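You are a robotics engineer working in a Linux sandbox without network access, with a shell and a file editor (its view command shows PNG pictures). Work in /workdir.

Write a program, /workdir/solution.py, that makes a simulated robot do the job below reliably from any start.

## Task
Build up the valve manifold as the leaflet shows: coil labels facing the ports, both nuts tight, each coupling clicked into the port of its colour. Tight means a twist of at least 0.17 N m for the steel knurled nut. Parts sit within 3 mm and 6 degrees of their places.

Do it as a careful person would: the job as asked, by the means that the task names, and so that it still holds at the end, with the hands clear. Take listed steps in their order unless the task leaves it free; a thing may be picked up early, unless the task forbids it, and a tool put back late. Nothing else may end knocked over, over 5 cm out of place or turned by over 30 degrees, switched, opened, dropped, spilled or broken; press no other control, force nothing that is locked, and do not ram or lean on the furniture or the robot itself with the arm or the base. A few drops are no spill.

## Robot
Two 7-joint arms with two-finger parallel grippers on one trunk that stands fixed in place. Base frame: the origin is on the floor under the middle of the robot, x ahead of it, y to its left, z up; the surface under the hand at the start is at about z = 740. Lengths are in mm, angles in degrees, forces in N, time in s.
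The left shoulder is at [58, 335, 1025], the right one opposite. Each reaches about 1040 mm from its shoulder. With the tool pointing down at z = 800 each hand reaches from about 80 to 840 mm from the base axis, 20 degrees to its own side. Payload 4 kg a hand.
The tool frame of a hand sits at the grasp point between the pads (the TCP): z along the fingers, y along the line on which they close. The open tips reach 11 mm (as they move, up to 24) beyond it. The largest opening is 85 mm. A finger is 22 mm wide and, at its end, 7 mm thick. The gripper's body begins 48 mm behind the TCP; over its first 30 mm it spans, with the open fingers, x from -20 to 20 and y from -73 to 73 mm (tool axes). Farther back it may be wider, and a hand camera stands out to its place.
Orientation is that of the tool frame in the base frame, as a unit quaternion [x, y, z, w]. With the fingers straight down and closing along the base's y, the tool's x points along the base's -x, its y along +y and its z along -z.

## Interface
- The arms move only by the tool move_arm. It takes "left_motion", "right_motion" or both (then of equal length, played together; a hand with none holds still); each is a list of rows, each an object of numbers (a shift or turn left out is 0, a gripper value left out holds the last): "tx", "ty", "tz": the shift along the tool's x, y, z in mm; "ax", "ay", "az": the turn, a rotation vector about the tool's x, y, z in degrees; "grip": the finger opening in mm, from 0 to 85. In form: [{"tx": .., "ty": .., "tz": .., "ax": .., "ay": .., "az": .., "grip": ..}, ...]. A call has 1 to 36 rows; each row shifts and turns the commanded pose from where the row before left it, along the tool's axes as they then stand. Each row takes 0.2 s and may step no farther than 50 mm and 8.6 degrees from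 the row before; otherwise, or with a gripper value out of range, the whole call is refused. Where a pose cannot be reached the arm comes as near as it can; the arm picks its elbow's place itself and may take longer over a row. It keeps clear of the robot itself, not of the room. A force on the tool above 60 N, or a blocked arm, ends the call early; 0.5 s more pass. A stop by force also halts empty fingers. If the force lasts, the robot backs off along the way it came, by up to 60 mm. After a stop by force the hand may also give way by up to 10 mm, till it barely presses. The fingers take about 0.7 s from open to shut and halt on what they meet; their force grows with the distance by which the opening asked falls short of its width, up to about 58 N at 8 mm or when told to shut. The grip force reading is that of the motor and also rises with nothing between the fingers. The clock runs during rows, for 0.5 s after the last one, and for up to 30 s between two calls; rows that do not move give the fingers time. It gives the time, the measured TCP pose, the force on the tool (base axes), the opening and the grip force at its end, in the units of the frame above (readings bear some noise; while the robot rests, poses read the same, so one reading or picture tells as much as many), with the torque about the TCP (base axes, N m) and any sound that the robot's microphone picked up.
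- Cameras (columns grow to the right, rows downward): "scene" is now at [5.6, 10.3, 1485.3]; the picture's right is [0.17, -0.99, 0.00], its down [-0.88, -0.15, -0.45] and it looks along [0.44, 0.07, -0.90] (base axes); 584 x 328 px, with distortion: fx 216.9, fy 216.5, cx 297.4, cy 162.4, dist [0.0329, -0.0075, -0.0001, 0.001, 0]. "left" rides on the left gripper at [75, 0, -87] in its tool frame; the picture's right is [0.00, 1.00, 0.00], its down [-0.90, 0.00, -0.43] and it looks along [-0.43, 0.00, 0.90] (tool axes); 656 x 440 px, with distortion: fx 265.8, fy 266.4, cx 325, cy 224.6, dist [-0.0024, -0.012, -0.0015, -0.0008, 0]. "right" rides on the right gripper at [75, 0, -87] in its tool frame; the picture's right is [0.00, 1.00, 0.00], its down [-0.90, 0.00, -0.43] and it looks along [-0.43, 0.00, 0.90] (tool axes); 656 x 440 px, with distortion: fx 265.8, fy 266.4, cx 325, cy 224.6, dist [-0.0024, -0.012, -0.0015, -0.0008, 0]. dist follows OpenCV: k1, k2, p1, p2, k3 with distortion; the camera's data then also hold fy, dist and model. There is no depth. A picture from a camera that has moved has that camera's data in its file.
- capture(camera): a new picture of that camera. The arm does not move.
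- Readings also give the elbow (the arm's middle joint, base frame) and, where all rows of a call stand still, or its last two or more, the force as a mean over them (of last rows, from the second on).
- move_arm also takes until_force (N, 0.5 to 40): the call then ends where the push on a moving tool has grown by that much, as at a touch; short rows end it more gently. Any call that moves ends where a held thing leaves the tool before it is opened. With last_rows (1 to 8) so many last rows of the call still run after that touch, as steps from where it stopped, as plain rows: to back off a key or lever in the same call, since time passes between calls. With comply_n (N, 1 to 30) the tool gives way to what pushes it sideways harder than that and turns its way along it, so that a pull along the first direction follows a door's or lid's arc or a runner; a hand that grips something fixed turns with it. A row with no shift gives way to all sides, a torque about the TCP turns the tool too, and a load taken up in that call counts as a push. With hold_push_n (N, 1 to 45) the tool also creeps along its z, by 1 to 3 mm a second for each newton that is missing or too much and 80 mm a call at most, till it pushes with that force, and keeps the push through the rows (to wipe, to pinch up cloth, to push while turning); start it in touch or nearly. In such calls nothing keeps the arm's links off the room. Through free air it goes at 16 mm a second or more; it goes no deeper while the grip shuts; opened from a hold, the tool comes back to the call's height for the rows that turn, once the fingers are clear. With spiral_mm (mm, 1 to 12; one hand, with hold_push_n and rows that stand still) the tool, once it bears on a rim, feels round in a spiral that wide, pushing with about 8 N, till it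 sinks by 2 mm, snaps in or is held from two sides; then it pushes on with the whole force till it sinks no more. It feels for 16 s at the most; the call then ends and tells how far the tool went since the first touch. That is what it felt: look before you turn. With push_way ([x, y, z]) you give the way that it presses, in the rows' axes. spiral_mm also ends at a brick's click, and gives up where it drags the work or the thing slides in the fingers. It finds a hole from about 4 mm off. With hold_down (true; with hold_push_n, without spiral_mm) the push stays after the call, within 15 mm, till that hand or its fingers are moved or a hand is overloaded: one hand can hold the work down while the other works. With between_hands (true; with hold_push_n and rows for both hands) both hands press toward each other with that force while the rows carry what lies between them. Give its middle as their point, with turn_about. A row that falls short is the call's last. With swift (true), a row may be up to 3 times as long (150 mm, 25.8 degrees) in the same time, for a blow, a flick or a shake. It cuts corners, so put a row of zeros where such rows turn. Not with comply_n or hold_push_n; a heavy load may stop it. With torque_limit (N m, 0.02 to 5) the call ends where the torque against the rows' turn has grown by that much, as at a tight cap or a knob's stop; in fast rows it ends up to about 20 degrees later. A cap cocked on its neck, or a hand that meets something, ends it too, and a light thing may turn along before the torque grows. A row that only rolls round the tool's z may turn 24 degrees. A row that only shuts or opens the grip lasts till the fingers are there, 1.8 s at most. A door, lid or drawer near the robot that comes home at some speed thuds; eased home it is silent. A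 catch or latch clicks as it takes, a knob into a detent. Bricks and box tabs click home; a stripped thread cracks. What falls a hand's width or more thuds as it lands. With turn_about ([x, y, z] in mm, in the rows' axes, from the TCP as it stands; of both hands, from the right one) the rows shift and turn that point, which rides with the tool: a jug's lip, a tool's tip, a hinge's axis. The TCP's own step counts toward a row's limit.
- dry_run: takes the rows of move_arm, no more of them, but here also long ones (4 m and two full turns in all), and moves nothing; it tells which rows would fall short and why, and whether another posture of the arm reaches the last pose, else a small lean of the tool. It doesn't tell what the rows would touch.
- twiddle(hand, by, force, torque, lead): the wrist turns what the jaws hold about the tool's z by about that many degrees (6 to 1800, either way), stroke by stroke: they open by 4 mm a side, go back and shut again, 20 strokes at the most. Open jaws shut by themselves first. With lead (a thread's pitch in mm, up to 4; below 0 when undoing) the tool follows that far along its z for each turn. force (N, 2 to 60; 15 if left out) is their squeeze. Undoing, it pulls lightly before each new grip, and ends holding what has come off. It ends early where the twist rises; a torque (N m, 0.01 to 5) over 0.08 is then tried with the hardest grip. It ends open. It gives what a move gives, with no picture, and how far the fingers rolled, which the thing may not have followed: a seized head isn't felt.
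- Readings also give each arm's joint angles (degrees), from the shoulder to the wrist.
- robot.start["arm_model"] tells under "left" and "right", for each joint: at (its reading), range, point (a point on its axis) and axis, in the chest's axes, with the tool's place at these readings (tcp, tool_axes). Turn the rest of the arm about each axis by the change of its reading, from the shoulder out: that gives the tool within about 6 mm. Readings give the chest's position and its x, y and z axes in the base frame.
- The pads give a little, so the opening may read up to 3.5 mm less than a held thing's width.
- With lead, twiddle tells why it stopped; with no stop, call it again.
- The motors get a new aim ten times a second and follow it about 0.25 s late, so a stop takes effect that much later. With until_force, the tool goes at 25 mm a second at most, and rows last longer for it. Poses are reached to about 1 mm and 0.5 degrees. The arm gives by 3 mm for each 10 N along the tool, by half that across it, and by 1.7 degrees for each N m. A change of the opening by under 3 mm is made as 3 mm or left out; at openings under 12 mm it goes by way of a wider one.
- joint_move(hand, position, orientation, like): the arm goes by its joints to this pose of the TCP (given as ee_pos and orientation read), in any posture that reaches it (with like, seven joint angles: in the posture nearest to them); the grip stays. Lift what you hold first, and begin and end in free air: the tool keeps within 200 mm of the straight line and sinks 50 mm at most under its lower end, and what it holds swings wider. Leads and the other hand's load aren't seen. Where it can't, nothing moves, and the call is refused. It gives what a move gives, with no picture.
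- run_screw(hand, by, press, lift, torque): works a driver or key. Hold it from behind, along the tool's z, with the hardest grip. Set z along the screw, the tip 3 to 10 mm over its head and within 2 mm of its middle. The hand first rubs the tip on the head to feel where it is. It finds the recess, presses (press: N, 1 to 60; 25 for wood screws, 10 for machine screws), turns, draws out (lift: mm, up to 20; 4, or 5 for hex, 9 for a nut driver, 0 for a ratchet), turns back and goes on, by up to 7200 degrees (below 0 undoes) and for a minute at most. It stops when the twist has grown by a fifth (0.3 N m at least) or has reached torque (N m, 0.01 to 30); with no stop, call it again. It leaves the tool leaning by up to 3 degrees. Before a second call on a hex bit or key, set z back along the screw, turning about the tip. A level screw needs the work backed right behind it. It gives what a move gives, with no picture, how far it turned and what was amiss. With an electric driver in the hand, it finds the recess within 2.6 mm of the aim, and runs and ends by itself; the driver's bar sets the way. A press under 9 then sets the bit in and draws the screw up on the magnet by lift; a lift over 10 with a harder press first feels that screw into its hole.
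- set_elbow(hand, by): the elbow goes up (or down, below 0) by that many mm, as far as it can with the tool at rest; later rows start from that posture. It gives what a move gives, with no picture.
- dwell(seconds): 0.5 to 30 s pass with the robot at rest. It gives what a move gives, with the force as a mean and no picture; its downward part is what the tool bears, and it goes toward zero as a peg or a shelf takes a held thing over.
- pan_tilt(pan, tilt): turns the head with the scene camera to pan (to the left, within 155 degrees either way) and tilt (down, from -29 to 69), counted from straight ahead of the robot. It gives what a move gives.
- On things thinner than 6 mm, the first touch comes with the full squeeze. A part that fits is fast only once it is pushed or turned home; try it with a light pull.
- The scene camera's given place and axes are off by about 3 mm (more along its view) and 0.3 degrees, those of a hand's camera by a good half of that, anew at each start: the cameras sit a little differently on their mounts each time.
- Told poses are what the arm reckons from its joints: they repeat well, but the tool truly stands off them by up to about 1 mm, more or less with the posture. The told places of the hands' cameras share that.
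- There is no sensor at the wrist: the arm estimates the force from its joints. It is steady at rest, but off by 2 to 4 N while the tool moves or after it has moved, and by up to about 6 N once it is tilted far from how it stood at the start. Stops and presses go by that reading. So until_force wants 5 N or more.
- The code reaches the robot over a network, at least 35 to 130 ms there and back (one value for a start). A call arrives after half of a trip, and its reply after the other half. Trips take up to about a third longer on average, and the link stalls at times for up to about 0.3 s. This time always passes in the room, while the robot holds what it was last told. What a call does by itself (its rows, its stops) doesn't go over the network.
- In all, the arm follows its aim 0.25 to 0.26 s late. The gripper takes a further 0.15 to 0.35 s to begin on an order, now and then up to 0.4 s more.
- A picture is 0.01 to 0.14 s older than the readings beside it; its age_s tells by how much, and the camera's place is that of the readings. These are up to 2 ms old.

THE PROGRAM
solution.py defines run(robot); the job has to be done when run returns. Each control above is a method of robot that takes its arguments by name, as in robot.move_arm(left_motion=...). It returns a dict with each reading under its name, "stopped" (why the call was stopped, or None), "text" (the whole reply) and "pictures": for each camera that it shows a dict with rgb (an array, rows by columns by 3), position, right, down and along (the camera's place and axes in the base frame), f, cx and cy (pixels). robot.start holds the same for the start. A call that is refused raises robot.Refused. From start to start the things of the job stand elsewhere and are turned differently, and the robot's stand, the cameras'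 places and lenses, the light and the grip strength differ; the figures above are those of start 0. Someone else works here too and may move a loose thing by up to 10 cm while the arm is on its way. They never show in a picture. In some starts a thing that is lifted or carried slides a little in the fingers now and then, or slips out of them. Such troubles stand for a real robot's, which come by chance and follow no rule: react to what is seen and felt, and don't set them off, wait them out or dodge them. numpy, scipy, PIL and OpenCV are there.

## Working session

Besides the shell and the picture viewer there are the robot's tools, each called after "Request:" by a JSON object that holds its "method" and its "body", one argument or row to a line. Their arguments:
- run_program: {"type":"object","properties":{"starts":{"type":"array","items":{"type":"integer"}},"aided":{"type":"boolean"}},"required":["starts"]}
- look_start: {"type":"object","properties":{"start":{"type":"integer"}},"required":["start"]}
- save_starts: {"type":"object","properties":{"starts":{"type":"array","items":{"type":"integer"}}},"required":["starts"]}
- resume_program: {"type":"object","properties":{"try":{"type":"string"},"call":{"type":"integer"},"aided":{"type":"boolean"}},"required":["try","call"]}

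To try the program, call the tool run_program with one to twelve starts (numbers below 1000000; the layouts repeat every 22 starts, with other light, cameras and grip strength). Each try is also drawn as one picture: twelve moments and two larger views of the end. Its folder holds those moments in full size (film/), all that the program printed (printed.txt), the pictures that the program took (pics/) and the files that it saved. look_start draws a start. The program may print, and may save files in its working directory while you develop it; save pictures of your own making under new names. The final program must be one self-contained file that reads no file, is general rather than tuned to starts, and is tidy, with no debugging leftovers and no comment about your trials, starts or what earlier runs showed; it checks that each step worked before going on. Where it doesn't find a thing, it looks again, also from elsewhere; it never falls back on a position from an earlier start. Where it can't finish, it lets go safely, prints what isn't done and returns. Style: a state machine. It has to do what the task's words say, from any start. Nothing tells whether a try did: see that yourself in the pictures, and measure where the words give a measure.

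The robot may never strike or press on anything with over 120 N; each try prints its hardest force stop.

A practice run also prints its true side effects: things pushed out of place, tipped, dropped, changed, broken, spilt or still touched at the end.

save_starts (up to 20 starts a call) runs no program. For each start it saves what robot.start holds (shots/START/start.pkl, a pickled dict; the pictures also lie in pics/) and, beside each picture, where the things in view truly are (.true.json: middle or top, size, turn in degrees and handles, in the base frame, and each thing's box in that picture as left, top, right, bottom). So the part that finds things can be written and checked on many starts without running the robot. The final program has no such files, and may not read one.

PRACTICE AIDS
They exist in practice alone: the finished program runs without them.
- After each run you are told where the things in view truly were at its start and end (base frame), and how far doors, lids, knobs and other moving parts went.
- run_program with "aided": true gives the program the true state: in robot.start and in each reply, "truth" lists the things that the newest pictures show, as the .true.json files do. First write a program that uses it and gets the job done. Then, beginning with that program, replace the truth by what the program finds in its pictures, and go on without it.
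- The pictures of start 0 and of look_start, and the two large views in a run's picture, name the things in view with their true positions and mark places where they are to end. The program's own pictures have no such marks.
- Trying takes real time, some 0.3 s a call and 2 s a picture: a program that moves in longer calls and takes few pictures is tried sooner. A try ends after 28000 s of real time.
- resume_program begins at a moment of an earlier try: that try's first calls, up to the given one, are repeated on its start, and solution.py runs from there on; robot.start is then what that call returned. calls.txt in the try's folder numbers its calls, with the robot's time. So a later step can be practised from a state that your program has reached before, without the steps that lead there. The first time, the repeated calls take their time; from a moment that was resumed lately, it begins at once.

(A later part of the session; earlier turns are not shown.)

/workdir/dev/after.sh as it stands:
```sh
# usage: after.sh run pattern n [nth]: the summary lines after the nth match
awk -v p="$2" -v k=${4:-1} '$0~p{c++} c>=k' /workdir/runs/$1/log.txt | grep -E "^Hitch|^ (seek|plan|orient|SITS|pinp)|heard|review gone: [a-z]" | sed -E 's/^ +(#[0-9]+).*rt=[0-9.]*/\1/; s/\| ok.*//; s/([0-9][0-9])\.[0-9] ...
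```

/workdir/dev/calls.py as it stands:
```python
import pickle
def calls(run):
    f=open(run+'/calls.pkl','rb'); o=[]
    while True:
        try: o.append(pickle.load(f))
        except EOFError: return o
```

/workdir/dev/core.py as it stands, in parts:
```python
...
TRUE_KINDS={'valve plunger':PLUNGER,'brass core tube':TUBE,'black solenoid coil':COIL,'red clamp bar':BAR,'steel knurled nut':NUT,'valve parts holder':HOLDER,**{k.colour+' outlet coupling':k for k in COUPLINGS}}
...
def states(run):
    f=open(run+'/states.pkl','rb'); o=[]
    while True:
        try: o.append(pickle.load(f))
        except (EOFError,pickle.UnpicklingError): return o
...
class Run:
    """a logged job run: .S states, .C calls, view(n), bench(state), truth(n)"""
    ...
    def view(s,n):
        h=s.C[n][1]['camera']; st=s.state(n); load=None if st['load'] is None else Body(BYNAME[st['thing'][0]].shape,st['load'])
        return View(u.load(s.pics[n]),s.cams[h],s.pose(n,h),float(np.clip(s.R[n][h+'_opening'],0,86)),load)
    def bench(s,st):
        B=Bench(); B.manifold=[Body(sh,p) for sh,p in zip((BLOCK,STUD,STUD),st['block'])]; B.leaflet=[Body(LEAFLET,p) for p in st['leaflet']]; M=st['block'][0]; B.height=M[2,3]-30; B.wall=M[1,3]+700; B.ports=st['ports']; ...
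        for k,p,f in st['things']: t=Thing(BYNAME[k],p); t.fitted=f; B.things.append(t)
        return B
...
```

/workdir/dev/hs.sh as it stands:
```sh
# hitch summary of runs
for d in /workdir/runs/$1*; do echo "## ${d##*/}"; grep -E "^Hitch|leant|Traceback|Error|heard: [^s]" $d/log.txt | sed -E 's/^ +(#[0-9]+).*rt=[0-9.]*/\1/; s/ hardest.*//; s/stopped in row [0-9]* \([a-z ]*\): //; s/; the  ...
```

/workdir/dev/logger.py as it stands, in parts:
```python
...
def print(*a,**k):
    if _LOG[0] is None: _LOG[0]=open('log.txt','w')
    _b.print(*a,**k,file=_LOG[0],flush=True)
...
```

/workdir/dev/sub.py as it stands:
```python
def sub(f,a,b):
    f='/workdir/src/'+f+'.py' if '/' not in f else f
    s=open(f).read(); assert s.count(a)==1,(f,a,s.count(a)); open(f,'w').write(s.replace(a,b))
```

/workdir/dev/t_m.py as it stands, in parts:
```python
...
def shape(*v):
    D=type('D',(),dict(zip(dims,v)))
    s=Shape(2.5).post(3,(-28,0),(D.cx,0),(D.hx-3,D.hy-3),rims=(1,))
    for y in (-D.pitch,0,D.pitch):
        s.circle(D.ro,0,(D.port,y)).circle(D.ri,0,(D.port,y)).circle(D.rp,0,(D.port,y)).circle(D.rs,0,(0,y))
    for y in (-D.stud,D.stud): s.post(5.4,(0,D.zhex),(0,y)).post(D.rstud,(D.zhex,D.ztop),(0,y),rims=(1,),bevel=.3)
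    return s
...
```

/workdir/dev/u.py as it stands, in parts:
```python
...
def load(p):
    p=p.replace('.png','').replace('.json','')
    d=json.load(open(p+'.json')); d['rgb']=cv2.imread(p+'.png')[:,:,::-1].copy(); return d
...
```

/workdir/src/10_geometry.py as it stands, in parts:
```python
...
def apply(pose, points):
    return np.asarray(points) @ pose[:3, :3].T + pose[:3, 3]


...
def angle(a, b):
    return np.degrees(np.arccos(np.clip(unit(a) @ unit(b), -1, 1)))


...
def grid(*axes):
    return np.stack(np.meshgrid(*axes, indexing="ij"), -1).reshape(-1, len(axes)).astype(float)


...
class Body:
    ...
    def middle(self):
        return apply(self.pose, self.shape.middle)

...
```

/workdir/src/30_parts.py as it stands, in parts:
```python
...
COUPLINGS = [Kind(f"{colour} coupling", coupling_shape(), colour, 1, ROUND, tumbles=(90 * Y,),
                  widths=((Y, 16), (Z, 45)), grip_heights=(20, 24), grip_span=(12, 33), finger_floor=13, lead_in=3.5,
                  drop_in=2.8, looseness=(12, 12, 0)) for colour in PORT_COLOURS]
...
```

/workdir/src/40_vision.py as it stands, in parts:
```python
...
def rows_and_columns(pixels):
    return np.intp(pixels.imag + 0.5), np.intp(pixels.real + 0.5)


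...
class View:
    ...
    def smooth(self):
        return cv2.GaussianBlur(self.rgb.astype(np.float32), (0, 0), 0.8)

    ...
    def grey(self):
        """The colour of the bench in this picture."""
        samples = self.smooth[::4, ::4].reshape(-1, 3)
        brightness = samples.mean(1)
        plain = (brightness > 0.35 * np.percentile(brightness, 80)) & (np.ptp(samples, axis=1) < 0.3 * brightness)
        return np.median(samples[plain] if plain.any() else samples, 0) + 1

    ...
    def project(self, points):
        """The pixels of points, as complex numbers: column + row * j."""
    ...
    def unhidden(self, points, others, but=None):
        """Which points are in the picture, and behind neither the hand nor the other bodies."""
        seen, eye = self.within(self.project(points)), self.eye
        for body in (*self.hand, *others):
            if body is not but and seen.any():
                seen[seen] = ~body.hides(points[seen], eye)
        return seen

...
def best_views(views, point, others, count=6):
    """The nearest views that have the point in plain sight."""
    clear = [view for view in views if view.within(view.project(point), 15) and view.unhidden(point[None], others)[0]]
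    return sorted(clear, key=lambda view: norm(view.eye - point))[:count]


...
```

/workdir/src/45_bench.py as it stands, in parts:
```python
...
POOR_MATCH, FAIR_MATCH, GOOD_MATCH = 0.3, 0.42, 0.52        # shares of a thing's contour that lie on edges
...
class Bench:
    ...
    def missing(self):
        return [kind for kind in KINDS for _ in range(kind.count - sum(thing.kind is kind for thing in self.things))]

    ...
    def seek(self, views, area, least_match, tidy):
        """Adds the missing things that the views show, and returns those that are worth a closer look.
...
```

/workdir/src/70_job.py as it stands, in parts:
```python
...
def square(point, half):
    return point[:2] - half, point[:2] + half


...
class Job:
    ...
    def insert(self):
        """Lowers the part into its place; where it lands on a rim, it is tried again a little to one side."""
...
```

Request:
{"method": "run_program", "body": {
  "starts": [212,213,214,215,216,217,218,219,220,221,222,226]
}}

```text
start 212: the program ran to its end; ended at 1544 s after 679 calls; force stops 0; side effects: none; picture: runs/022_start212/film.png
truly, at the start (base frame, mm): valve plunger middle [545.0, 148.0, 758.0], turned 36.0 degrees; brass core tube middle [786.0, 49.0, 765.0], turned 6.0 degrees; black solenoid coil middle [720.0, -486.0, 758.0], turned -17.0 degrees; valve plunger middle [513.0, 156.0, 758.0], turned -112.0 degrees; brass core tube middle [508.0, -268.0, 765.0], turned -166.0 degrees; black solenoid coil middle [659.0, -608.0, 758.0], turned 6.0 degrees; valve plunger middle [769.0, -118.0, 758.0], turned 107.0 degrees; brass core tube middle [707.0, 9.0, 765.0], turned 118.0 degrees; black solenoid coil middle [585.0, -417.0, 758.0], turned -134.0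 degrees; red clamp bar middle [724.0, -318.0, 746.0], turned -135.0 degrees; blue outlet coupling middle [598.0, 157.0, 748.0], turned 137.0 degrees; red outlet coupling middle [652.0, -88.0, 748.0], turned -26.0 degrees; green outlet coupling middle [710.0, -106.0, 748.0], turned 65.0 degrees; steel knurled nut middle [439.0, -123.0, 748.0], turned -132.0 degrees; steel knurled nut middle [595.0, -514.0, 748.0], turned 41.0 degrees; valve parts holder middle [555.0, 45.0, 749.0], turned -90.0 degrees
truly, at the end (base frame, mm): black solenoid coil middle [623.0, -211.0, 788.0], turned -90.0 degrees; brass core tube middle [618.0, -156.0, 790.0], turned -166.0 degrees; black solenoid coil middle [624.0, -265.0, 788.0], turned -89.0 degrees; black solenoid coil middle [624.0, -156.0, 788.0], turned -91.0 degrees; red clamp bar middle [617.0, -211.0, 812.0], turned -90.0 degrees; blue outlet coupling middle [573.0, -156.0, 781.0], turned 170.0 degrees; red outlet coupling middle [573.0, -210.0, 781.0], turned -124.0 degrees; green outlet coupling middle [574.0, -264.0, 781.0], turned -101.0 degrees; steel knurled nut middle [617.0, -308.0, 827.0], turned 166.0 degrees; steel knurled nut middle [617.0, -112.0, 826.0], turned 78.0 degrees; valve parts holder middle [555.0, 45.0, 749.0], turned -90.0 degrees
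tasks left 0 hitches 1

start 213: the program ran to its end; ended at 1319 s after 555 calls; force stops 0; side effects: none; picture: runs/022_start213/film.png
truly, at the start (base frame, mm): valve plunger middle [719.0, -45.0, 758.0], turned -159.0 degrees; brass core tube middle [335.0, 74.0, 765.0], turned -131.0 degrees; black solenoid coil middle [691.0, -167.0, 758.0], turned 166.0 degrees; valve plunger middle [670.0, 162.0, 758.0], turned 150.0 degrees; brass core tube middle [651.0, 57.0, 765.0], turned -55.0 degrees; black solenoid coil middle [636.0, -361.0, 758.0], turned -128.0 degrees; valve plunger middle [477.0, -75.0, 758.0], turned 154.0 degrees; brass core tube middle [755.0, -15.0, 765.0], turned -154.0 degrees; black solenoid coil middle [756.0, -337.0, 758.0], turned 59.0 degrees; red clamp bar middle [525.0, -200.0, 746.0], turned -96.0 degrees; blue outlet coupling middle [482.0, 23.0, 748.0], turned -121.0 degrees; red outlet coupling middle [418.0, 114.0, 748.0], turned -5.0 degrees; green outlet coupling middle [735.0, 141.0, 748.0], turned 127.0 degrees; steel knurled nut middle [771.0, -256.0, 748.0], turned -177.0 degrees; steel knurled nut middle [454.0, -414.0, 748.0], turned 148.0 degrees; valve parts holder middle [555.0, 145.0, 749.0], turned -90.0 degrees
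truly, at the end (base frame, mm): brass core tube middle [617.0, -110.0, 790.0], turned -161.0 degrees; black solenoid coil middle [624.0, -164.0, 788.0], turned -90.0 degrees; brass core tube middle [617.0, -56.0, 790.0], turned -56.0 degrees; black solenoid coil middle [623.0, -57.0, 788.0], turned -90.0 degrees; brass core tube middle [617.0, -164.0, 790.0], turned 161.0 degrees; black solenoid coil middle [623.0, -110.0, 788.0], turned -90.0 degrees; red clamp bar middle [618.0, -111.0, 812.0], turned -90.0 degrees; blue outlet coupling middle [573.0, -56.0, 781.0], turned -179.0 degrees; red outlet coupling middle [573.0, -110.0, 781.0], turned 179.0 degrees; green outlet coupling middle [574.0, -164.0, 781.0], turned -32.0 degrees; steel knurled nut middle [617.0, -208.0, 826.0], turned -145.0 degrees; steel knurled nut middle [617.0, -12.0, 826.0], turned 174.0 degrees; valve parts holder middle [555.0, 145.0, 749.0], turned -90.0 degrees
tasks left 0 hitches 0

start 214: the program ran to its end; ended at 1427 s after 596 calls; force stops 0; side effects: none; picture: runs/022_start214/film.png
truly, at the start (base frame, mm): valve plunger middle [462.0, 4.0, 758.0], turned -118.0 degrees; brass core tube middle [644.0, 6.0, 765.0], turned -16.0 degrees; black solenoid coil middle [367.0, -496.0, 758.0], turned 140.0 degrees; valve plunger middle [685.0, 45.0, 758.0], turned 118.0 degrees; brass core tube middle [788.0, -26.0, 765.0], turned 170.0 degrees; black solenoid coil middle [494.0, -384.0, 758.0], turned 137.0 degrees; valve plunger middle [677.0, 157.0, 758.0], turned 179.0 degrees; brass core tube middle [479.0, -308.0, 765.0], turned 130.0 degrees; black solenoid coil middle [686.0, -352.0, 758.0], turned -18.0 degrees; red clamp bar middle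 [691.0, -192.0, 746.0], turned 80.0 degrees; blue outlet coupling middle [356.0, 63.0, 748.0], turned 12.0 degrees; red outlet coupling middle [710.0, -37.0, 748.0], turned 124.0 degrees; green outlet coupling middle [736.0, 50.0, 748.0], turned -76.0 degrees; steel knurled nut middle [508.0, -260.0, 748.0], turned 120.0 degrees; steel knurled nut middle [778.0, -192.0, 748.0], turned 143.0 degrees; valve parts holder middle [555.0, 45.0, 749.0], turned -90.0 degrees
truly, at the end (base frame, mm): brass core tube middle [617.0, -156.0, 790.0], turned -32.0 degrees; black solenoid coil middle [623.0, -264.0, 788.0], turned -91.0 degrees; brass core tube middle [616.0, -264.0, 790.0], turned 52.0 degrees; black solenoid coil middle [624.0, -156.0, 788.0], turned -90.0 degrees; brass core tube middle [617.0, -210.0, 790.0], turned 145.0 degrees; black solenoid coil middle [624.0, -210.0, 788.0], turned -90.0 degrees; red clamp bar middle [617.0, -210.0, 812.0], turned 90.0 degrees; blue outlet coupling middle [573.0, -156.0, 781.0], turned -180.0 degrees; red outlet coupling middle [573.0, -210.0, 781.0], turned 173.0 degrees; green outlet coupling middle [574.0, -264.0, 781.0], turned 154.0 degrees; steel knurled nut middle [617.0, -112.0, 827.0], turned -162.0 degrees; steel knurled nut middle [617.0, -308.0, 826.0], turned -123.0 degrees; valve parts holder middle [555.0, 45.0, 749.0], turned -90.0 degrees
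tasks left 0 hitches 2

start 215: the program ran to its end; ended at 1822 s after 1267 calls; force stops 0; side effects: none; picture: runs/022_start215/film.png
truly, at the start (base frame, mm): valve plunger middle [666.0, 28.0, 758.0], turned -59.0 degrees; brass core tube middle [654.0, 101.0, 765.0], turned 3.0 degrees; black solenoid coil middle [458.0, -127.0, 758.0], turned 12.0 degrees; valve plunger middle [500.0, 140.0, 758.0], turned -87.0 degrees; brass core tube middle [488.0, -251.0, 765.0], turned 145.0 degrees; black solenoid coil middle [617.0, -519.0, 758.0], turned 2.0 degrees; valve plunger middle [411.0, -144.0, 758.0], turned 165.0 degrees; brass core tube middle [777.0, 14.0, 765.0], turned 178.0 degrees; black solenoid coil middle [731.0, -420.0, 758.0], turned 24.0 degrees; red clamp bar middle [464.0, -431.0, 746.0], turned -152.0 degrees; blue outlet coupling middle [689.0, -42.0, 748.0], turned 29.0 degrees; red outlet coupling middle [432.0, -51.0, 748.0], turned -157.0 degrees; green outlet coupling middle [640.0, 166.0, 748.0], turned -68.0 degrees; steel knurled nut middle [705.0, -241.0, 748.0], turned -2.0 degrees; steel knurled nut middle [734.0, -305.0, 748.0], turned 90.0 degrees; valve parts holder middle [555.0, 45.0, 749.0], turned -90.0 degrees
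truly, at the end (base frame, mm): valve plunger middle [617.0, -156.0, 774.0], turned -60.0 degrees; brass core tube middle [435.0, 76.0, 765.0], turned -13.0 degrees; black solenoid coil middle [458.0, -127.0, 758.0], turned 12.0 degrees; valve plunger middle [500.0, 140.0, 758.0], turned -87.0 degrees; brass core tube middle [488.0, -251.0, 765.0], turned 145.0 degrees; black solenoid coil middle [617.0, -519.0, 758.0], turned 2.0 degrees; valve plunger middle [617.0, -210.0, 774.0], turned 120.0 degrees; brass core tube middle [777.0, 14.0, 765.0], turned 178.0 degrees; black solenoid coil middle [731.0, -420.0, 758.0], turned 24.0 degrees; red clamp bar middle [464.0, -431.0, 746.0], turned -152.0 degrees; blue outlet coupling middle [689.0, -42.0, 748.0], turned 29.0 degrees; red outlet coupling middle [432.0, -51.0, 748.0], turned -157.0 degrees; green outlet coupling middle [369.0, -170.0, 748.0], turned -30.0 degrees; steel knurled nut middle [705.0, -241.0, 748.0], turned -2.0 degrees; steel knurled nut middle [734.0, -305.0, 748.0], turned 90.0 degrees; valve parts holder middle [555.0, 45.0, 749.0], turned -90.0 degrees
tasks left 21 hitches 12

start 216: the program ran to its end; ended at 1438 s after 585 calls; force stops 0; side effects: none; picture: runs/022_start216/film.png
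truly, at the start (base frame, mm): valve plunger middle [411.0, -86.0, 758.0], turned 17.0 degrees; brass core tube middle [389.0, 33.0, 765.0], turned 129.0 degrees; black solenoid coil middle [500.0, -49.0, 758.0], turned 157.0 degrees; valve plunger middle [707.0, -176.0, 758.0], turned -59.0 degrees; brass core tube middle [547.0, -110.0, 765.0], turned -5.0 degrees; black solenoid coil middle [546.0, -371.0, 758.0], turned 86.0 degrees; valve plunger middle [702.0, 68.0, 745.0], turned 101.0 degrees; brass core tube middle [635.0, -343.0, 765.0], turned -133.0 degrees; black solenoid coil middle [791.0, -430.0, 758.0], turned 25.0 degrees; red clamp bar middle [749.0, -108.0, 746.0], turned 89.0 degrees; blue outlet coupling middle [610.0, 242.0, 748.0], turned -126.0 degrees; red outlet coupling middle [573.0, -166.0, 748.0], turned 33.0 degrees; green outlet coupling middle [732.0, 98.0, 748.0], turned 104.0 degrees; steel knurled nut middle [735.0, -365.0, 748.0], turned -78.0 degrees; steel knurled nut middle [807.0, -345.0, 748.0], turned 43.0 degrees; valve parts holder middle [624.0, 107.0, 749.0], turned -71.0 degrees
truly, at the end (base frame, mm): brass core tube middle [668.0, -214.0, 790.0], turned 86.0 degrees; black solenoid coil middle [673.0, -106.0, 788.0], turned -90.0 degrees; brass core tube middle [667.0, -160.0, 790.0], turned -6.0 degrees; black solenoid coil middle [673.0, -160.0, 788.0], turned -90.0 degrees; brass core tube middle [667.0, -106.0, 790.0], turned -103.0 degrees; black solenoid coil middle [675.0, -214.0, 788.0], turned -90.0 degrees; red clamp bar middle [668.0, -160.0, 812.0], turned 90.0 degrees; blue outlet coupling middle [623.0, -106.0, 781.0], turned 179.0 degrees; red outlet coupling middle [623.0, -160.0, 781.0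], turned 180.0 degrees; green outlet coupling middle [623.0, -214.0, 781.0], turned -168.0 degrees; steel knurled nut middle [667.0, -62.0, 827.0], turned -63.0 degrees; steel knurled nut middle [667.0, -258.0, 826.0], turned 14.0 degrees; valve parts holder middle [624.0, 107.0, 749.0], turned -71.0 degrees
tasks left 0 hitches 0

start 217: the program ran to its end; ended at 1583 s after 669 calls; force stops 0; side effects: none; picture: runs/022_start217/film.png
truly, at the start (base frame, mm): valve plunger middle [438.0, 1.0, 758.0], turned 154.0 degrees; brass core tube middle [341.0, -137.0, 765.0], turned 163.0 degrees; black solenoid coil middle [698.0, -403.0, 758.0], turned 96.0 degrees; valve plunger middle [514.0, 204.0, 758.0], turned 74.0 degrees; brass core tube middle [709.0, 111.0, 765.0], turned -43.0 degrees; black solenoid coil middle [645.0, -604.0, 758.0], turned -137.0 degrees; valve plunger middle [551.0, 144.0, 758.0], turned -7.0 degrees; brass core tube middle [535.0, -199.0, 765.0], turned -44.0 degrees; black solenoid coil middle [502.0, -396.0, 758.0], turned -82.0 degrees; red clamp bar middle [734.0, -225.0, 746.0], turned -95.0 degrees; blue outlet coupling middle [430.0, -209.0, 748.0], turned 143.0 degrees; red outlet coupling middle [481.0, -305.0, 748.0], turned -177.0 degrees; green outlet coupling middle [661.0, -82.0, 748.0], turned -175.0 degrees; steel knurled nut middle [384.0, -447.0, 748.0], turned 66.0 degrees; steel knurled nut middle [592.0, -430.0, 748.0], turned -62.0 degrees; valve parts holder middle [555.0, 45.0, 749.0], turned -90.0 degrees
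truly, at the end (base frame, mm): brass core tube middle [617.0, -156.0, 790.0], turned 101.0 degrees; black solenoid coil middle [623.0, -264.0, 788.0], turned -90.0 degrees; brass core tube middle [617.0, -210.0, 790.0], turned -56.0 degrees; black solenoid coil middle [623.0, -156.0, 788.0], turned -90.0 degrees; brass core tube middle [617.0, -264.0, 790.0], turned -104.0 degrees; black solenoid coil middle [623.0, -209.0, 788.0], turned -90.0 degrees; red clamp bar middle [617.0, -211.0, 812.0], turned -90.0 degrees; blue outlet coupling middle [573.0, -156.0, 781.0], turned -101.0 degrees; red outlet coupling middle [573.0, -210.0, 781.0], turned 19.0 degrees; green outlet coupling middle [573.0, -264.0, 781.0], turned -33.0 degrees; steel knurled nut middle [617.0, -308.0, 826.0], turned -11.0 degrees; steel knurled nut middle [617.0, -112.0, 827.0], turned -12.0 degrees; valve parts holder middle [555.0, 45.0, 749.0], turned -90.0 degrees
tasks left 0 hitches 3

start 218: the program ran to its end; ended at 1420 s after 618 calls; force stops 0; side effects: none; picture: runs/022_start218/film.png
truly, at the start (base frame, mm): brass core tube middle [487.0, -46.0, 765.0], turned 0.0 degrees; black solenoid coil middle [826.0, -252.0, 758.0], turned 27.0 degrees; valve plunger middle [462.0, 2.0, 758.0], turned 128.0 degrees; brass core tube middle [796.0, -116.0, 765.0], turned -80.0 degrees; black solenoid coil middle [424.0, -360.0, 758.0], turned -147.0 degrees; valve plunger middle [656.0, 215.0, 758.0], turned -80.0 degrees; brass core tube middle [587.0, -213.0, 765.0], turned 97.0 degrees; black solenoid coil middle [591.0, -356.0, 758.0], turned -51.0 degrees; red clamp bar middle [732.0, -231.0, 746.0], turned 82.0 degrees; blue outlet coupling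 middle [790.0, 89.0, 748.0], turned -144.0 degrees; red outlet coupling middle [812.0, -184.0, 748.0], turned -37.0 degrees; green outlet coupling middle [450.0, 83.0, 748.0], turned 31.0 degrees; steel knurled nut middle [524.0, -224.0, 748.0], turned -177.0 degrees; steel knurled nut middle [595.0, -567.0, 748.0], turned 64.0 degrees; valve parts holder middle [605.0, 95.0, 749.0], turned -90.0 degrees
truly, at the end (base frame, mm): brass core tube middle [667.0, -106.0, 790.0], turned -15.0 degrees; black solenoid coil middle [673.0, -214.0, 788.0], turned -90.0 degrees; brass core tube middle [667.0, -160.0, 790.0], turned -65.0 degrees; black solenoid coil middle [673.0, -160.0, 788.0], turned -90.0 degrees; black solenoid coil middle [673.0, -106.0, 788.0], turned -90.0 degrees; red clamp bar middle [668.0, -160.0, 812.0], turned 90.0 degrees; blue outlet coupling middle [623.0, -106.0, 781.0], turned 102.0 degrees; red outlet coupling middle [623.0, -160.0, 781.0], turned -100.0 degrees; green outlet coupling middle [623.0, -214.0, 781.0], turned 180.0 degrees; steel knurled nut middle [667.0, -258.0, 826.0], turned 74.0 degrees; steel knurled nut middle [667.0, -62.0, 827.0], turned 109.0 degrees; valve parts holder middle [605.0, 95.0, 749.0], turned -90.0 degrees
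tasks left 0 hitches 1

start 219: the program ran to its end; ended at 1530 s after 682 calls; force stops 0; side effects: none; picture: runs/022_start219/film.png
truly, at the start (base frame, mm): valve plunger middle [623.0, -278.0, 758.0], turned -87.0 degrees; brass core tube middle [731.0, 120.0, 765.0], turned 153.0 degrees; black solenoid coil middle [531.0, -50.0, 758.0], turned 161.0 degrees; valve plunger middle [551.0, 11.0, 758.0], turned 120.0 degrees; brass core tube middle [454.0, 58.0, 765.0], turned 143.0 degrees; black solenoid coil middle [549.0, -262.0, 758.0], turned 100.0 degrees; valve plunger middle [661.0, 166.0, 758.0], turned 55.0 degrees; brass core tube middle [536.0, -133.0, 765.0], turned -5.0 degrees; black solenoid coil middle [744.0, -545.0, 758.0], turned -171.0 degrees; red clamp bar middle [826.0, -240.0, 746.0], turned -99.0 degrees; blue outlet coupling middle [735.0, -53.0, 748.0], turned 113.0 degrees; red outlet coupling middle [602.0, -112.0, 748.0], turned -119.0 degrees; green outlet coupling middle [791.0, -11.0, 748.0], turned -41.0 degrees; steel knurled nut middle [614.0, -512.0, 748.0], turned 6.0 degrees; steel knurled nut middle [763.0, -226.0, 748.0], turned 120.0 degrees; valve parts holder middle [655.0, 45.0, 749.0], turned -90.0 degrees
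truly, at the end (base frame, mm): black solenoid coil middle [723.0, -209.0, 788.0], turned -90.0 degrees; black solenoid coil middle [723.0, -264.0, 788.0], turned -90.0 degrees; black solenoid coil middle [724.0, -155.0, 788.0], turned -89.0 degrees; red clamp bar middle [718.0, -210.0, 812.0], turned -90.0 degrees; blue outlet coupling middle [674.0, -156.0, 781.0], turned -102.0 degrees; red outlet coupling middle [673.0, -210.0, 781.0], turned 101.0 degrees; green outlet coupling middle [673.0, -264.0, 781.0], turned 180.0 degrees; steel knurled nut middle [717.0, -112.0, 827.0], turned 65.0 degrees; steel knurled nut middle [717.0, -308.0, 826.0], turned 9.0 degrees
tasks left 0 hitches 1

start 220: the program ran to its end; ended at 1307 s after 556 calls; force stops 0; side effects: none; picture: runs/022_start220/film.png
truly, at the start (base frame, mm): valve plunger middle [488.0, -152.0, 758.0], turned 24.0 degrees; brass core tube middle [417.0, 117.0, 765.0], turned 82.0 degrees; black solenoid coil middle [652.0, -322.0, 758.0], turned -7.0 degrees; valve plunger middle [625.0, 49.0, 758.0], turned 47.0 degrees; brass core tube middle [427.0, 0.0, 765.0], turned 38.0 degrees; black solenoid coil middle [458.0, -354.0, 758.0], turned 10.0 degrees; valve plunger middle [519.0, -90.0, 758.0], turned -125.0 degrees; brass core tube middle [472.0, 32.0, 765.0], turned 2.0 degrees; black solenoid coil middle [421.0, -99.0, 758.0], turned 101.0 degrees; red clamp bar middle [736.0, -33.0, 746.0], turned -91.0 degrees; blue outlet coupling middle [675.0, 199.0, 748.0], turned 142.0 degrees; red outlet coupling middle [624.0, 133.0, 748.0], turned -93.0 degrees; green outlet coupling middle [464.0, 305.0, 748.0], turned -61.0 degrees; steel knurled nut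 middle [479.0, -28.0, 748.0], turned 47.0 degrees; steel knurled nut middle [630.0, -475.0, 748.0], turned 13.0 degrees; valve parts holder middle [555.0, 145.0, 749.0], turned -90.0 degrees
truly, at the end (base frame, mm): brass core tube middle [617.0, -164.0, 790.0], turned 51.0 degrees; black solenoid coil middle [624.0, -55.0, 788.0], turned -90.0 degrees; brass core tube middle [617.0, -110.0, 790.0], turned 23.0 degrees; black solenoid coil middle [624.0, -163.0, 788.0], turned -90.0 degrees; brass core tube middle [618.0, -56.0, 790.0], turned -13.0 degrees; black solenoid coil middle [623.0, -111.0, 788.0], turned -90.0 degrees; red clamp bar middle [617.0, -110.0, 812.0], turned -90.0 degrees; blue outlet coupling middle [573.0, -57.0, 781.0], turned 101.0 degrees; red outlet coupling middle [573.0, -110.0, 781.0], turned 180.0 degrees; green outlet coupling middle [573.0, -164.0, 781.0], turned 180.0 degrees; steel knurled nut middle [617.0, -12.0, 826.0], turned 7.0 degrees; steel knurled nut middle [617.0, -208.0, 826.0], turned 10.0 degrees; valve parts holder middle [555.0, 145.0, 749.0], turned -90.0 degrees
tasks left 0 hitches 0

start 221: the program ran to its end; ended at 1458 s after 574 calls; force stops 1, the hardest at 60 N; side effects: none; picture: runs/022_start221/film.png
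truly, at the start (base frame, mm): valve plunger middle [739.0, 188.0, 758.0], turned -39.0 degrees; brass core tube middle [678.0, 122.0, 765.0], turned 19.0 degrees; black solenoid coil middle [681.0, -342.0, 758.0], turned 12.0 degrees; valve plunger middle [627.0, 180.0, 758.0], turned 164.0 degrees; brass core tube middle [439.0, -85.0, 765.0], turned -50.0 degrees; black solenoid coil middle [754.0, -127.0, 758.0], turned 137.0 degrees; valve plunger middle [456.0, -140.0, 758.0], turned -70.0 degrees; brass core tube middle [500.0, -138.0, 765.0], turned 81.0 degrees; black solenoid coil middle [583.0, -298.0, 758.0], turned 32.0 degrees; red clamp bar middle [672.0, -18.0, 746.0], turned 82.0 degrees; blue outlet coupling middle [373.0, 105.0, 748.0], turned -112.0 degrees; red outlet coupling middle [454.0, -212.0, 748.0], turned 5.0 degrees; green outlet coupling middle [531.0, -16.0, 748.0], turned -115.0 degrees; steel knurled nut middle [755.0, 29.0, 748.0], turned 171.0 degrees; steel knurled nut middle [646.0, -455.0, 748.0], turned 73.0 degrees; valve parts holder middle [555.0, 145.0, 749.0], turned -90.0 degrees
truly, at the end (base frame, mm): brass core tube middle [617.0, -164.0, 790.0], turned -26.0 degrees; black solenoid coil middle [624.0, -56.0, 788.0], turned -90.0 degrees; brass core tube middle [617.0, -110.0, 790.0], turned -59.0 degrees; black solenoid coil middle [623.0, -164.0, 788.0], turned -90.0 degrees; brass core tube middle [617.0, -56.0, 790.0], turned 80.0 degrees; black solenoid coil middle [623.0, -110.0, 788.0], turned -88.0 degrees; red clamp bar middle [618.0, -110.0, 812.0], turned 90.0 degrees; blue outlet coupling middle [573.0, -56.0, 781.0], turned 169.0 degrees; red outlet coupling middle [573.0, -110.0, 781.0], turned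 179.0 degrees; green outlet coupling middle [573.0, -164.0, 781.0], turned 102.0 degrees; steel knurled nut middle [617.0, -208.0, 826.0], turned 78.0 degrees; steel knurled nut middle [617.0, -12.0, 827.0], turned 162.0 degrees; valve parts holder middle [555.0, 145.0, 749.0], turned -90.0 degrees
tasks left 0 hitches 0

start 222: the program ran to its end; ended at 1652 s after 691 calls; force stops 0; side effects: none; picture: runs/022_start222/film.png
truly, at the start (base frame, mm): valve plunger middle [792.0, -33.0, 758.0], turned -159.0 degrees; brass core tube middle [757.0, -125.0, 765.0], turned 73.0 degrees; black solenoid coil middle [602.0, -415.0, 758.0], turned -43.0 degrees; valve plunger middle [550.0, 169.0, 758.0], turned 108.0 degrees; brass core tube middle [630.0, 78.0, 765.0], turned -169.0 degrees; black solenoid coil middle [743.0, -458.0, 758.0], turned -71.0 degrees; valve plunger middle [464.0, -72.0, 758.0], turned 137.0 degrees; brass core tube middle [820.0, 108.0, 765.0], turned -74.0 degrees; black solenoid coil middle [754.0, -324.0, 758.0], turned 57.0 degrees; red clamp bar middle [438.0, -212.0, 746.0], turned 128.0 degrees; blue outlet coupling middle [604.0, -36.0, 748.0], turned -98.0 degrees; red outlet coupling middle [668.0, -218.0, 748.0], turned -40.0 degrees; green outlet coupling middle [698.0, -45.0, 748.0], turned 54.0 degrees; steel knurled nut middle [340.0, -419.0, 748.0], turned 57.0 degrees; steel knurled nut middle [757.0, -173.0, 748.0], turned -52.0 degrees; valve parts holder middle [555.0, 45.0, 749.0], turned -90.0 degrees
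truly, at the end (base frame, mm): brass core tube middle [617.0, -156.0, 790.0], turned 88.0 degrees; black solenoid coil middle [624.0, -156.0, 788.0], turned -91.0 degrees; brass core tube middle [617.0, -210.0, 790.0], turned 115.0 degrees; black solenoid coil middle [623.0, -210.0, 788.0], turned -90.0 degrees; black solenoid coil middle [623.0, -265.0, 788.0], turned -90.0 degrees; red clamp bar middle [617.0, -211.0, 812.0], turned 90.0 degrees; blue outlet coupling middle [573.0, -156.0, 781.0], turned -106.0 degrees; red outlet coupling middle [573.0, -210.0, 781.0], turned -28.0 degrees; green outlet coupling middle [573.0, -264.0, 781.0], turned 102.0 degrees; steel knurled nut middle [617.0, -308.0, 826.0], turned -49.0 degrees; steel knurled nut middle [617.0, -112.0, 827.0], turned -23.0 degrees; valve parts holder middle [555.0, 45.0, 749.0], turned -90.0 degrees
tasks left 0 hitches 2

start 226: the program ran to its end; ended at 1393 s after 553 calls; force stops 0; side effects: none; picture: runs/022_start226/film.png
truly, at the start (base frame, mm): valve plunger middle [544.0, -38.0, 758.0], turned -55.0 degrees; brass core tube middle [714.0, 10.0, 765.0], turned 127.0 degrees; black solenoid coil middle [719.0, -442.0, 758.0], turned -170.0 degrees; valve plunger middle [510.0, 35.0, 758.0], turned 67.0 degrees; brass core tube middle [349.0, 162.0, 765.0], turned -162.0 degrees; black solenoid coil middle [420.0, -384.0, 758.0], turned 169.0 degrees; valve plunger middle [649.0, 82.0, 758.0], turned -23.0 degrees; brass core tube middle [705.0, -157.0, 765.0], turned 152.0 degrees; black solenoid coil middle [674.0, -286.0, 758.0], turned 52.0 degrees; red clamp bar middle [415.0, -67.0, 746.0], turned 106.0 degrees; blue outlet coupling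 middle [715.0, 158.0, 748.0], turned 66.0 degrees; red outlet coupling middle [664.0, -105.0, 748.0], turned -37.0 degrees; green outlet coupling middle [663.0, -45.0, 748.0], turned -111.0 degrees; steel knurled nut middle [557.0, -327.0, 748.0], turned -175.0 degrees; steel knurled nut middle [381.0, -233.0, 748.0], turned 129.0 degrees; valve parts holder middle [555.0, 145.0, 749.0], turned -90.0 degrees
truly, at the end (base frame, mm): brass core tube middle [617.0, -110.0, 790.0], turned 126.0 degrees; black solenoid coil middle [624.0, -56.0, 788.0], turned -90.0 degrees; black solenoid coil middle [624.0, -164.0, 788.0], turned -90.0 degrees; brass core tube middle [618.0, -56.0, 790.0], turned 168.0 degrees; black solenoid coil middle [623.0, -110.0, 788.0], turned -90.0 degrees; red clamp bar middle [617.0, -111.0, 812.0], turned 90.0 degrees; blue outlet coupling middle [573.0, -57.0, 781.0], turned -180.0 degrees; red outlet coupling middle [573.0, -110.0, 781.0], turned 102.0 degrees; green outlet coupling middle [573.0, -164.0, 781.0], turned 100.0 degrees; steel knurled nut middle [617.0, -12.0, 827.0], turned -135.0 degrees; steel knurled nut middle [617.0, -208.0, 826.0], turned 159.0 degrees; valve parts holder middle [555.0, 145.0, 749.0], turned -90.0 degrees
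tasks left 0 hitches 0
```

```bash
cd /workdir; bash dev/hs.sh 022 | grep -B1 Hitch | grep -v '^--'; grep -E "^ seek|^Hitch" runs/022_start215/log.txt | sed -E 's/\| last.*//; s/plunger//g; s/([0-9])\.[0-9]([],])/\1\2/g' | cut -c1-150 | head -14
```

```text
## 022_start212
      1 Hitch: the left hand was stopped: the held thing left the tool
## 022_start214
      1 Hitch: the right hand was stopped: the held thing left the tool
      1 Hitch: the left hand was stopped: the held thing left the tool
## 022_start215
      1 Hitch: the fingers missed the plunger
      1 Hitch: the fingers met something over the plunger
      2 Hitch: no plunger is found within reach
      1 Hitch: the fingers missed the plunger
      7 Hitch: no plunger is found within reach
## 022_start217
      1 Hitch: the red coupling is not where it was
      1 Hitch: joint_move was refused: it found no way there; nothing moved
      1 Hitch: the blue coupling is not where it was
## 022_start218
      1 Hitch: joint_move was refused: it found no way there; nothing moved
## 022_start219
      1 Hitch: the fingers missed the clamp bar
## 022_start222
      1 Hitch: the right hand was stopped: the held thing left the tool
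      1 Hitch: the left hand was stopped: the held thing left the tool
 seek 24 14s missing ['parts holder', '', ''] doubts [518,100,745]/90:0.50 [669,37,745]/90:0.40 
 seek 4 2s missing ['parts holder'] doubts 
Hitch: the fingers missed the 
 seek 5 2s missing ['parts holder', ''] doubts [500,139,758]/0:0.65 [467,-98,745]/90:0.38 [573,-82,749]/90:0.31 
 seek 4 1s missing ['parts holder', ''] doubts 
 seek 4 0s missing ['parts holder', ''] doubts 
 seek 4 1s missing ['parts holder', ''] doubts [535,-30,745]/90:0.33 
 seek 35 10s missing ['parts holder', ''] doubts [665,27,758]/0:0.67 [670,39,745]/90:0.40 [517,97,745]/90:0.38 
 seek 4 1s missing ['parts holder'] doubts 
Hitch: the fingers met something over the 
 seek 35 2s missing ['parts holder'] doubts parts holder[554,44,749]/0:0.89 
 seek 4 2s missing [] doubts 
Hitch: no  is found within reach
 seek 5 1s missing [''] doubts [535,44,776]/0:0.39 
```

```bash
cd /workdir && grep -E "^ seek|^Hitch|^ plan" runs/022_start215/log.txt | sed -E 's/plunger//g; s/([0-9])\.[0-9]([],])/\1\2/g; s/parts holder/H/g; s/\| last [^:]*:[0-9.]*/|/; s/ home=.*//' | cut -c1-120 | sed -n '2,8p;14,34p'; cat > /tmp/t.py <<'E'
import sys; sys.path.insert(0,'dev')
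from core import *
R=Run('022_start215'); V=[R.view(c) for c in R.caps[:24]]; p=np.array([555,45,758.])
for v in best_views(V,p,(),6):
    r,c=rows_and_columns(v.project(p+grid((-10,0,10),(-25,25),[0]))); print(v.camera is R.cams['left'],cv2.cvtColor(v.smooth[None,r,c]/v.grey,cv2.COLOR_RGB2HSV)[0].mean(0).round(2),v.grey.round(),end=' ')
W=best_views(V,p,(),6); cv2.imwrite('view/a.png',cv2.resize(np.hstack([W[0].rgb,W[1].rgb])[...,::-1],None,fx=.7,fy=.7,interpolation=cv2.INTER_AREA))
E
python3 /tmp/t.py
```

```text
 seek 4 2s missing ['H'] doubts | [576,44,758]/0:0.43
 plan 2s [576,44,758]/0:0.43
Hitch: the fingers missed the 
 seek 5 2s missing ['H', ''] doubts [500,139,758]/0:0.65 [467,-98,745]/90:0.38 [573,-82,749]/90:0.31 | [583,122,745]/90:
 seek 4 1s missing ['H', ''] doubts | [583,122,745]/90:0.31
 seek 4 0s missing ['H', ''] doubts | [583,122,745]/90:0.31
 seek 4 1s missing ['H', ''] doubts [535,-30,745]/90:0.33 | [583,122,745]/90:0.31
 plan 1s [583,121,743]/90:0.28
Hitch: the fingers met something over the 
 seek 35 2s missing ['H'] doubts H[554,44,749]/0:0.89 | [616,-209,774]/0:0.48
 seek 4 2s missing [] doubts | H[554,44,749]/0:0.89
 plan 3s green coupling[639,166,748]/90:0.54
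 plan 3s green coupling[639,166,747]/90:0.65
 plan 3s core tube[653,100,765]/0:0.71
 plan 2s None
Hitch: no  is found within reach
 seek 5 1s missing [''] doubts [535,44,776]/0:0.39 | core tube[435,75,765]/0:0.84
 seek 4 1s missing [''] doubts [577,-3,776]/0:0.40 [577,90,776]/0:0.37 [586,-9,763]/90:0.36 | core tube[435,75,765]/0:0.
 seek 35 7s missing [''] doubts [628,-496,745]/90:0.31 | core tube[435,75,765]/0:0.81
 seek 4 1s missing [''] doubts [627,-496,745]/90:0.33 | core tube[435,75,765]/0:0.81
 plan 0s None
Hitch: no  is found within reach
 seek 35 7s missing [''] doubts [577,92,776]/0:0.40 [627,-499,745]/90:0.40 | core tube[435,75,765]/0:0.82
 seek 4 1s missing [] doubts | [530,44,776]/0:0.50
 plan 2s [530,44,776]/0:0.50
Hitch: the fingers missed the 
 seek 5 2s missing [''] doubts [499,140,758]/0:0.61 [464,-98,745]/90:0.37 | core tube[435,75,765]/0:0.75
 seek 4 1s missing [''] doubts [514,98,763]/90:0.35 | core tube[435,75,765]/0:0.75
True [121.73   0.01   1.01] [101.  87.  78.] False [220.55   0.21   0.69] [141. 137. 118.] True [193.4    0.01   0.95] [82. 72. 66.] False [217.27   0.17   0.41] [158. 154. 132.] True [202.22   0.01   0.98] [89. 79. 71.] True [212.36   0.02   0.98] [85. 76. 70.] 
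```

View /workdir/view/a.png

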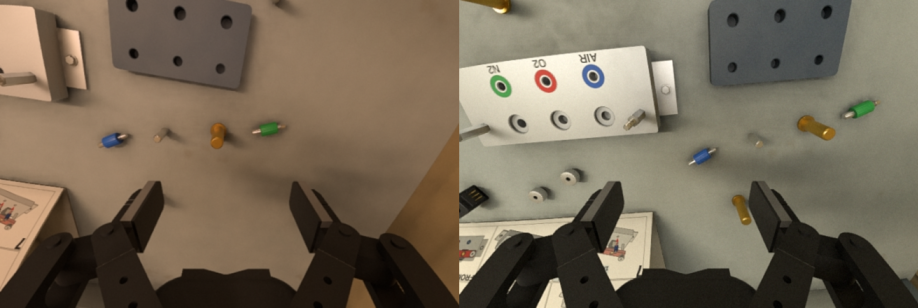

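```bash
cd /workdir && cat > /tmp/e9.py <<'E'
import sys,re; sys.path.insert(0,'/workdir/dev')
from sub import sub
sub('40_vision','''        """The colour of the bench in this picture."""
        samples = self.smooth[::4, ::4].reshape(-1, 3)
        brightness = samples.mean(1)
        plain = (brightness > 0.35 * np.percentile(brightness, 80)) & (np.ptp(samples, axis=1) < 0.3 * brightness)
        return np.median(samples[plain] if plain.any() else samples, 0) + 1
''','''        """The colour of the bench in this picture, whatever the camera's cast."""
        samples = self.smooth[::4, ::4].reshape(-1, 3)
        on_bench = self.smooth[rows_and_columns(self.project(BENCH_SPOTS[self.unhidden(BENCH_SPOTS, ())]))]
        balanced = samples / (np.median(on_bench if len(on_bench) else samples, 0) + 1)
        brightness = balanced.mean(1)
        plain = (brightness > 0.35 * np.percentile(brightness, 80)) & (np.ptp(balanced, axis=1) < 0.2 * brightness)
        return np.median(samples[plain] if plain.any() else samples, 0) + 1
''')
sub('40_vision','''EDGE_WAYS = 8
''','''EDGE_WAYS = 8
BENCH_SPOTS = grid(np.arange(350, 850, 20), np.arange(-650, 320, 20), [740])
''')
E
python3 /tmp/e9.py; cat > dev/t_survey.py <<'E'
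# replays the first seek of the survey; compares with the layout's true places
from core import *
import json
for run in sys.argv[1:]:
    R=Run(run); st=[s for s in R.S if s['things']][0]; B=R.bench(st); B.things=[]; n=int(run.split('start')[1])
    T=[t for f in glob.glob(f'shots/{n%22}/pics/*.true.json') for t in (lambda j: j if isinstance(j,list) else j['things'])(json.load(open(f)))]
    V=[R.view(c) for c in R.caps[:24]]; D=B.seek(V,B.area,GOOD_MATCH,True)
    real=lambda x: any(TRUE_KINDS.get(t['name']) is x.kind and norm(x.middle-t['centre'])<9 for t in T)
    f=lambda x: f"{x.kind.name[:4]}{'' if real(x) else '?'+str(x.middle[:2].astype(int).tolist())}:{x.match:.2f}"
    cast=[np.ptp([v.grey/v.grey.mean() for v in V if v.camera is c],axis=0).max().round(2) for c in R.cams.values()]
    print(n,*cast,'ghost',*[f(x) for x in B.things if not real(x)],'| miss',*[k.name[:4] for k in B.missing()],'| doubt',*map(f,D[:3]))
E
(python3 dev/t_survey.py $(ls runs | grep ^021) > /tmp/a.txt 2>&1 &  python3 dev/t_survey.py $(ls runs | grep ^022) > /tmp/b.txt 2>&1; wait); cat /tmp/a.txt /tmp/b.txt | sed 's/ghost | miss | doubt$//' | cut -c1-200
```

```text
200 0.01 0.01 ghost | miss gree plun | doubt gree:0.44 plun?[790, -33]:0.43 plun?[706, -45]:0.33
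201 0.01 0.01 
202 0.0 0.01 ghost | miss plun | doubt plun:0.48 plun?[684, -247]:0.39
203 0.01 0.01 
204 0.0 0.01 
205 0.01 0.02 
206 0.01 0.01 
207 0.01 0.02 
208 0.0 0.01 ghost | miss gree | doubt gree:0.52
209 0.01 0.01 
210 0.01 0.01 
211 0.01 0.01 
212 0.01 0.01 ghost | miss gree | doubt gree:0.50
213 0.01 0.01 
214 0.01 0.01 
215 0.01 0.02 
216 0.01 0.01 ghost | miss plun | doubt plun:0.51
217 0.01 0.02 
218 0.01 0.01 
219 0.01 0.01 ghost | miss blue | doubt blue:0.48
220 0.0 0.01 ghost | miss red  plun | doubt plun:0.52 red :0.51
221 0.0 0.01 ghost | miss gree plun | doubt plun:0.48 gree:0.48 plun?[742, 196]:0.46
222 0.01 0.01 ghost plun?[791, -33]:0.70 | miss | doubt
226 0.01 0.01 
```

```bash
cd /workdir && cat > /tmp/t.py <<'E'
import sys; sys.path.insert(0,'dev')
from core import *
R=Run('022_start215'); S=[s for s in R.S if s['state']=='search']; st=S[0]; B=R.bench(st); caps=[c for c in R.caps if c>st['n']]
V=[R.view(c) for c in caps[5:9]]; D=B.seek(V,square(np.array([500,139.]),53),9,False); print([(d.kind.name,d.middle.round(),round(d.match,2)) for d in D])
E
python3 /tmp/t.py; grep -B9 -A3 "missed the clamp" runs/022_start219/log.txt | grep -v capture | sed -E 's/ T=.* o=/ o=/; s/ j=.*//' | cut -c1-140;  grep "plan.*clamp" runs/022_start219/log.txt | cut -c1-150; grep -B3 -A3 -E "60 N|above" runs/022_start221/log.txt | sed -E 's/ T=.*rt=//' | cut -c1-210 | head -9; grep -E "review gone: [a-z]|^ seek 5" runs/022_start217/log.txt | cut -c1-110
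```

```text
[('plunger', array([500., 140., 758.]), np.float64(0.69)), ('plunger', array([504., 146., 745.]), np.float64(0.36)), ('plunger', array([546., 124., 745.]), np.float64(0.36)), ('plunger', array([532., 124., 745.]), np.float64(0.31))]
 lower short -0.3 lat [-0.2,0.3]
 pinpoint clamp bar[825.4,-239.8,747.3]/0:0.86 moved [0.2,0.2,0.4]
   #283 t=520.2  r {6,until_force: 12.0} p=[819.9,-239.2,769.7] yaw=-99.0 tilt=12.1 F=[-2.1,-0.1,0.7] o=35.6 g=0.0
 lower short -0.6 lat [-0.7,-0.2]
 pinpoint clamp bar[825.4,-239.7,747.5]/0:0.78 moved [0.1,0.2,0.2]
== grasp fit clamp bar
   #285 t=521.8  r {1} p=[820.3,-238.3,775.5] yaw=-99.0 tilt=12.3 F=[-3.1,2.8,3.7] o=0.0 g=36.9
Hitch: the fingers missed the clamp bar
== recover fit clamp bar
   #286 t=523.6  r {1} p=[820.0,-238.4,775.4] yaw=-99.0 tilt=12.3 F=[-1.2,1.2,-2.0] o=36.0 g=0.0
   #287 t=525.4  r {6} p=[820.7,-238.9,830.1] yaw=-99.0 tilt=11.9 F=[-0.9,1.9,-1.3] o=36.0 g=0.1
 plan 0s clamp bar[825.2,-240.3,746.2]/0:0.85 home=False SKEW right w28 lean 12/12 cost 5.7,3.9 to [508.0,-27.6,769.2]
 plan 0s clamp bar[838.1,-242.4,746.2]/0:0.88 home=False SKEW right w28 lean 12/12 cost 6.3,4.6 to [457.2,-4.9,769.2]
 plan 1s clamp bar[437.5,-0.6,746.2]/0:0.86 home=True  right w26 lean 0/0 cost 0.1,5.2 to [717.2,-211.3,831.8]
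   #557 t=1430.1  l {1} p=[574.0,-57.1,820.6] yaw=0.1 tilt=0.3 F=[0.6,-1.3,37.1]1.1
   #558 t=1430.9  l {1} p=[573.9,-56.7,820.5] yaw=0.1 tilt=0.7 F=[0.3,0.1,39.0]1.1
   #559 t=1431.6  l {1} p=[573.7,-56.7,820.4] yaw=0.2 tilt=0.5 F=[0.6,1.3,43.0]1.0
   #560 t=1432.5  l {1} p=[571.7,-55.9,816.2] yaw=0.3 tilt=0.6 F=[0.4,0.1,0.6]1.2 heard: snap stops so far: 1, the hardest at 60 N stopped in row 1 (left hand): the force on the tool passed its limit at 60 N (t
   #561 t=1433.7  l {3} p=[572.0,-56.1,816.2] yaw=-0.1 tilt=0.5 F=[-2.3,1.9,1.0]1.3 stops so far: 1, the hardest at 60 N
   #562 t=1434.8  l {1} p=[572.8,-56.5,815.4] yaw=-0.1 tilt=0.3 F=[-0.6,1.3,-0.8]0.9 stops so far: 1, the hardest at 60 N
   #563 t=1436.6  l {6} p=[573.7,-56.9,876.2] yaw=-0.1 tilt=0.4 F=[-0.7,0.9,-1.0]1.0 stops so far: 1, the hardest at 60 N
== verify click in blue coupling
   #564 capture left pic158
 review gone: green coupling[437.7,74.9,748.5]/90:0.12 | ok: part:0.65
 seek 5 0s missing ['green coupling'] doubts green coupling[446.3,56.1,748.5]/90:0.54 | last coil[623.8,-263.2
 review gone: red coupling[363.8,47.6,748.3]/90:0.03 | ok:
 seek 5 0s missing ['red coupling'] doubts red coupling[338.9,-29.1,748.5]/90:0.55 | last nut[617.2,-307.2,827
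 seek 5 1s missing ['blue coupling'] doubts blue coupling[354.1,-69.2,748.5]/90:0.55 | last green coupling[573
```

```bash
cd /workdir && cat > dev/t_roll.py <<'E'
from core import *
for run in sys.argv[1:]:
    S=states('runs/'+run); o=[]
    for i,s in enumerate(S[:-1]):
        if s['state']=='put_down' and 'coupling' in s['thing'][0]:
            k=s['thing'][0]; P=s['aims'][s['arm']]@s['load']; mid=lambda P:apply(P,COUPLINGS[0].shape.middle)
            n=next((t for t in S[i:] if t['state']=='grasp' and t['thing'][0]==k),None)
            if n: d=mid(n['thing'][1])-mid(P); o.append(f"{norm(d[:2]):.0f}(l{angle(s['aims'][s['arm']][:3,2],-Z):.0f}{'E'*int(abs(s['load'][1,2])>.7)})")
    print(run[-3:],*o,end='; ')
E
python3 dev/t_roll.py $(ls runs | grep -E "^02[12]")
```

```text
200 3(l15) 7(l0) 0(l0E) 1(l45); 201 2(l0E); 202 11(l30); 203 1(l0E); 204 10(l15) 8(l45); 205 19(l0); 206 11(l15) 11(l0); 207 12(l0E); 208 8(l15) 2(l0E) 21(l45); 209; 210 1(l0E) 11(l15) 11(l30); 211 7(l45) 3(l45); 212 10(l0) 8(l15) 1(l0); 213 21(l0); 214 1(l15); 215; 216 2(l15); 217 21(l0) 78(l0) 11(l45); 218 11(l45) 11(l30); 219 11(l0) 10(l30); 220 11(l0); 221 11(l0E); 222 22(l15) 12(l0) 1(l30); 226 10(l0E) 11(l15); 
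```

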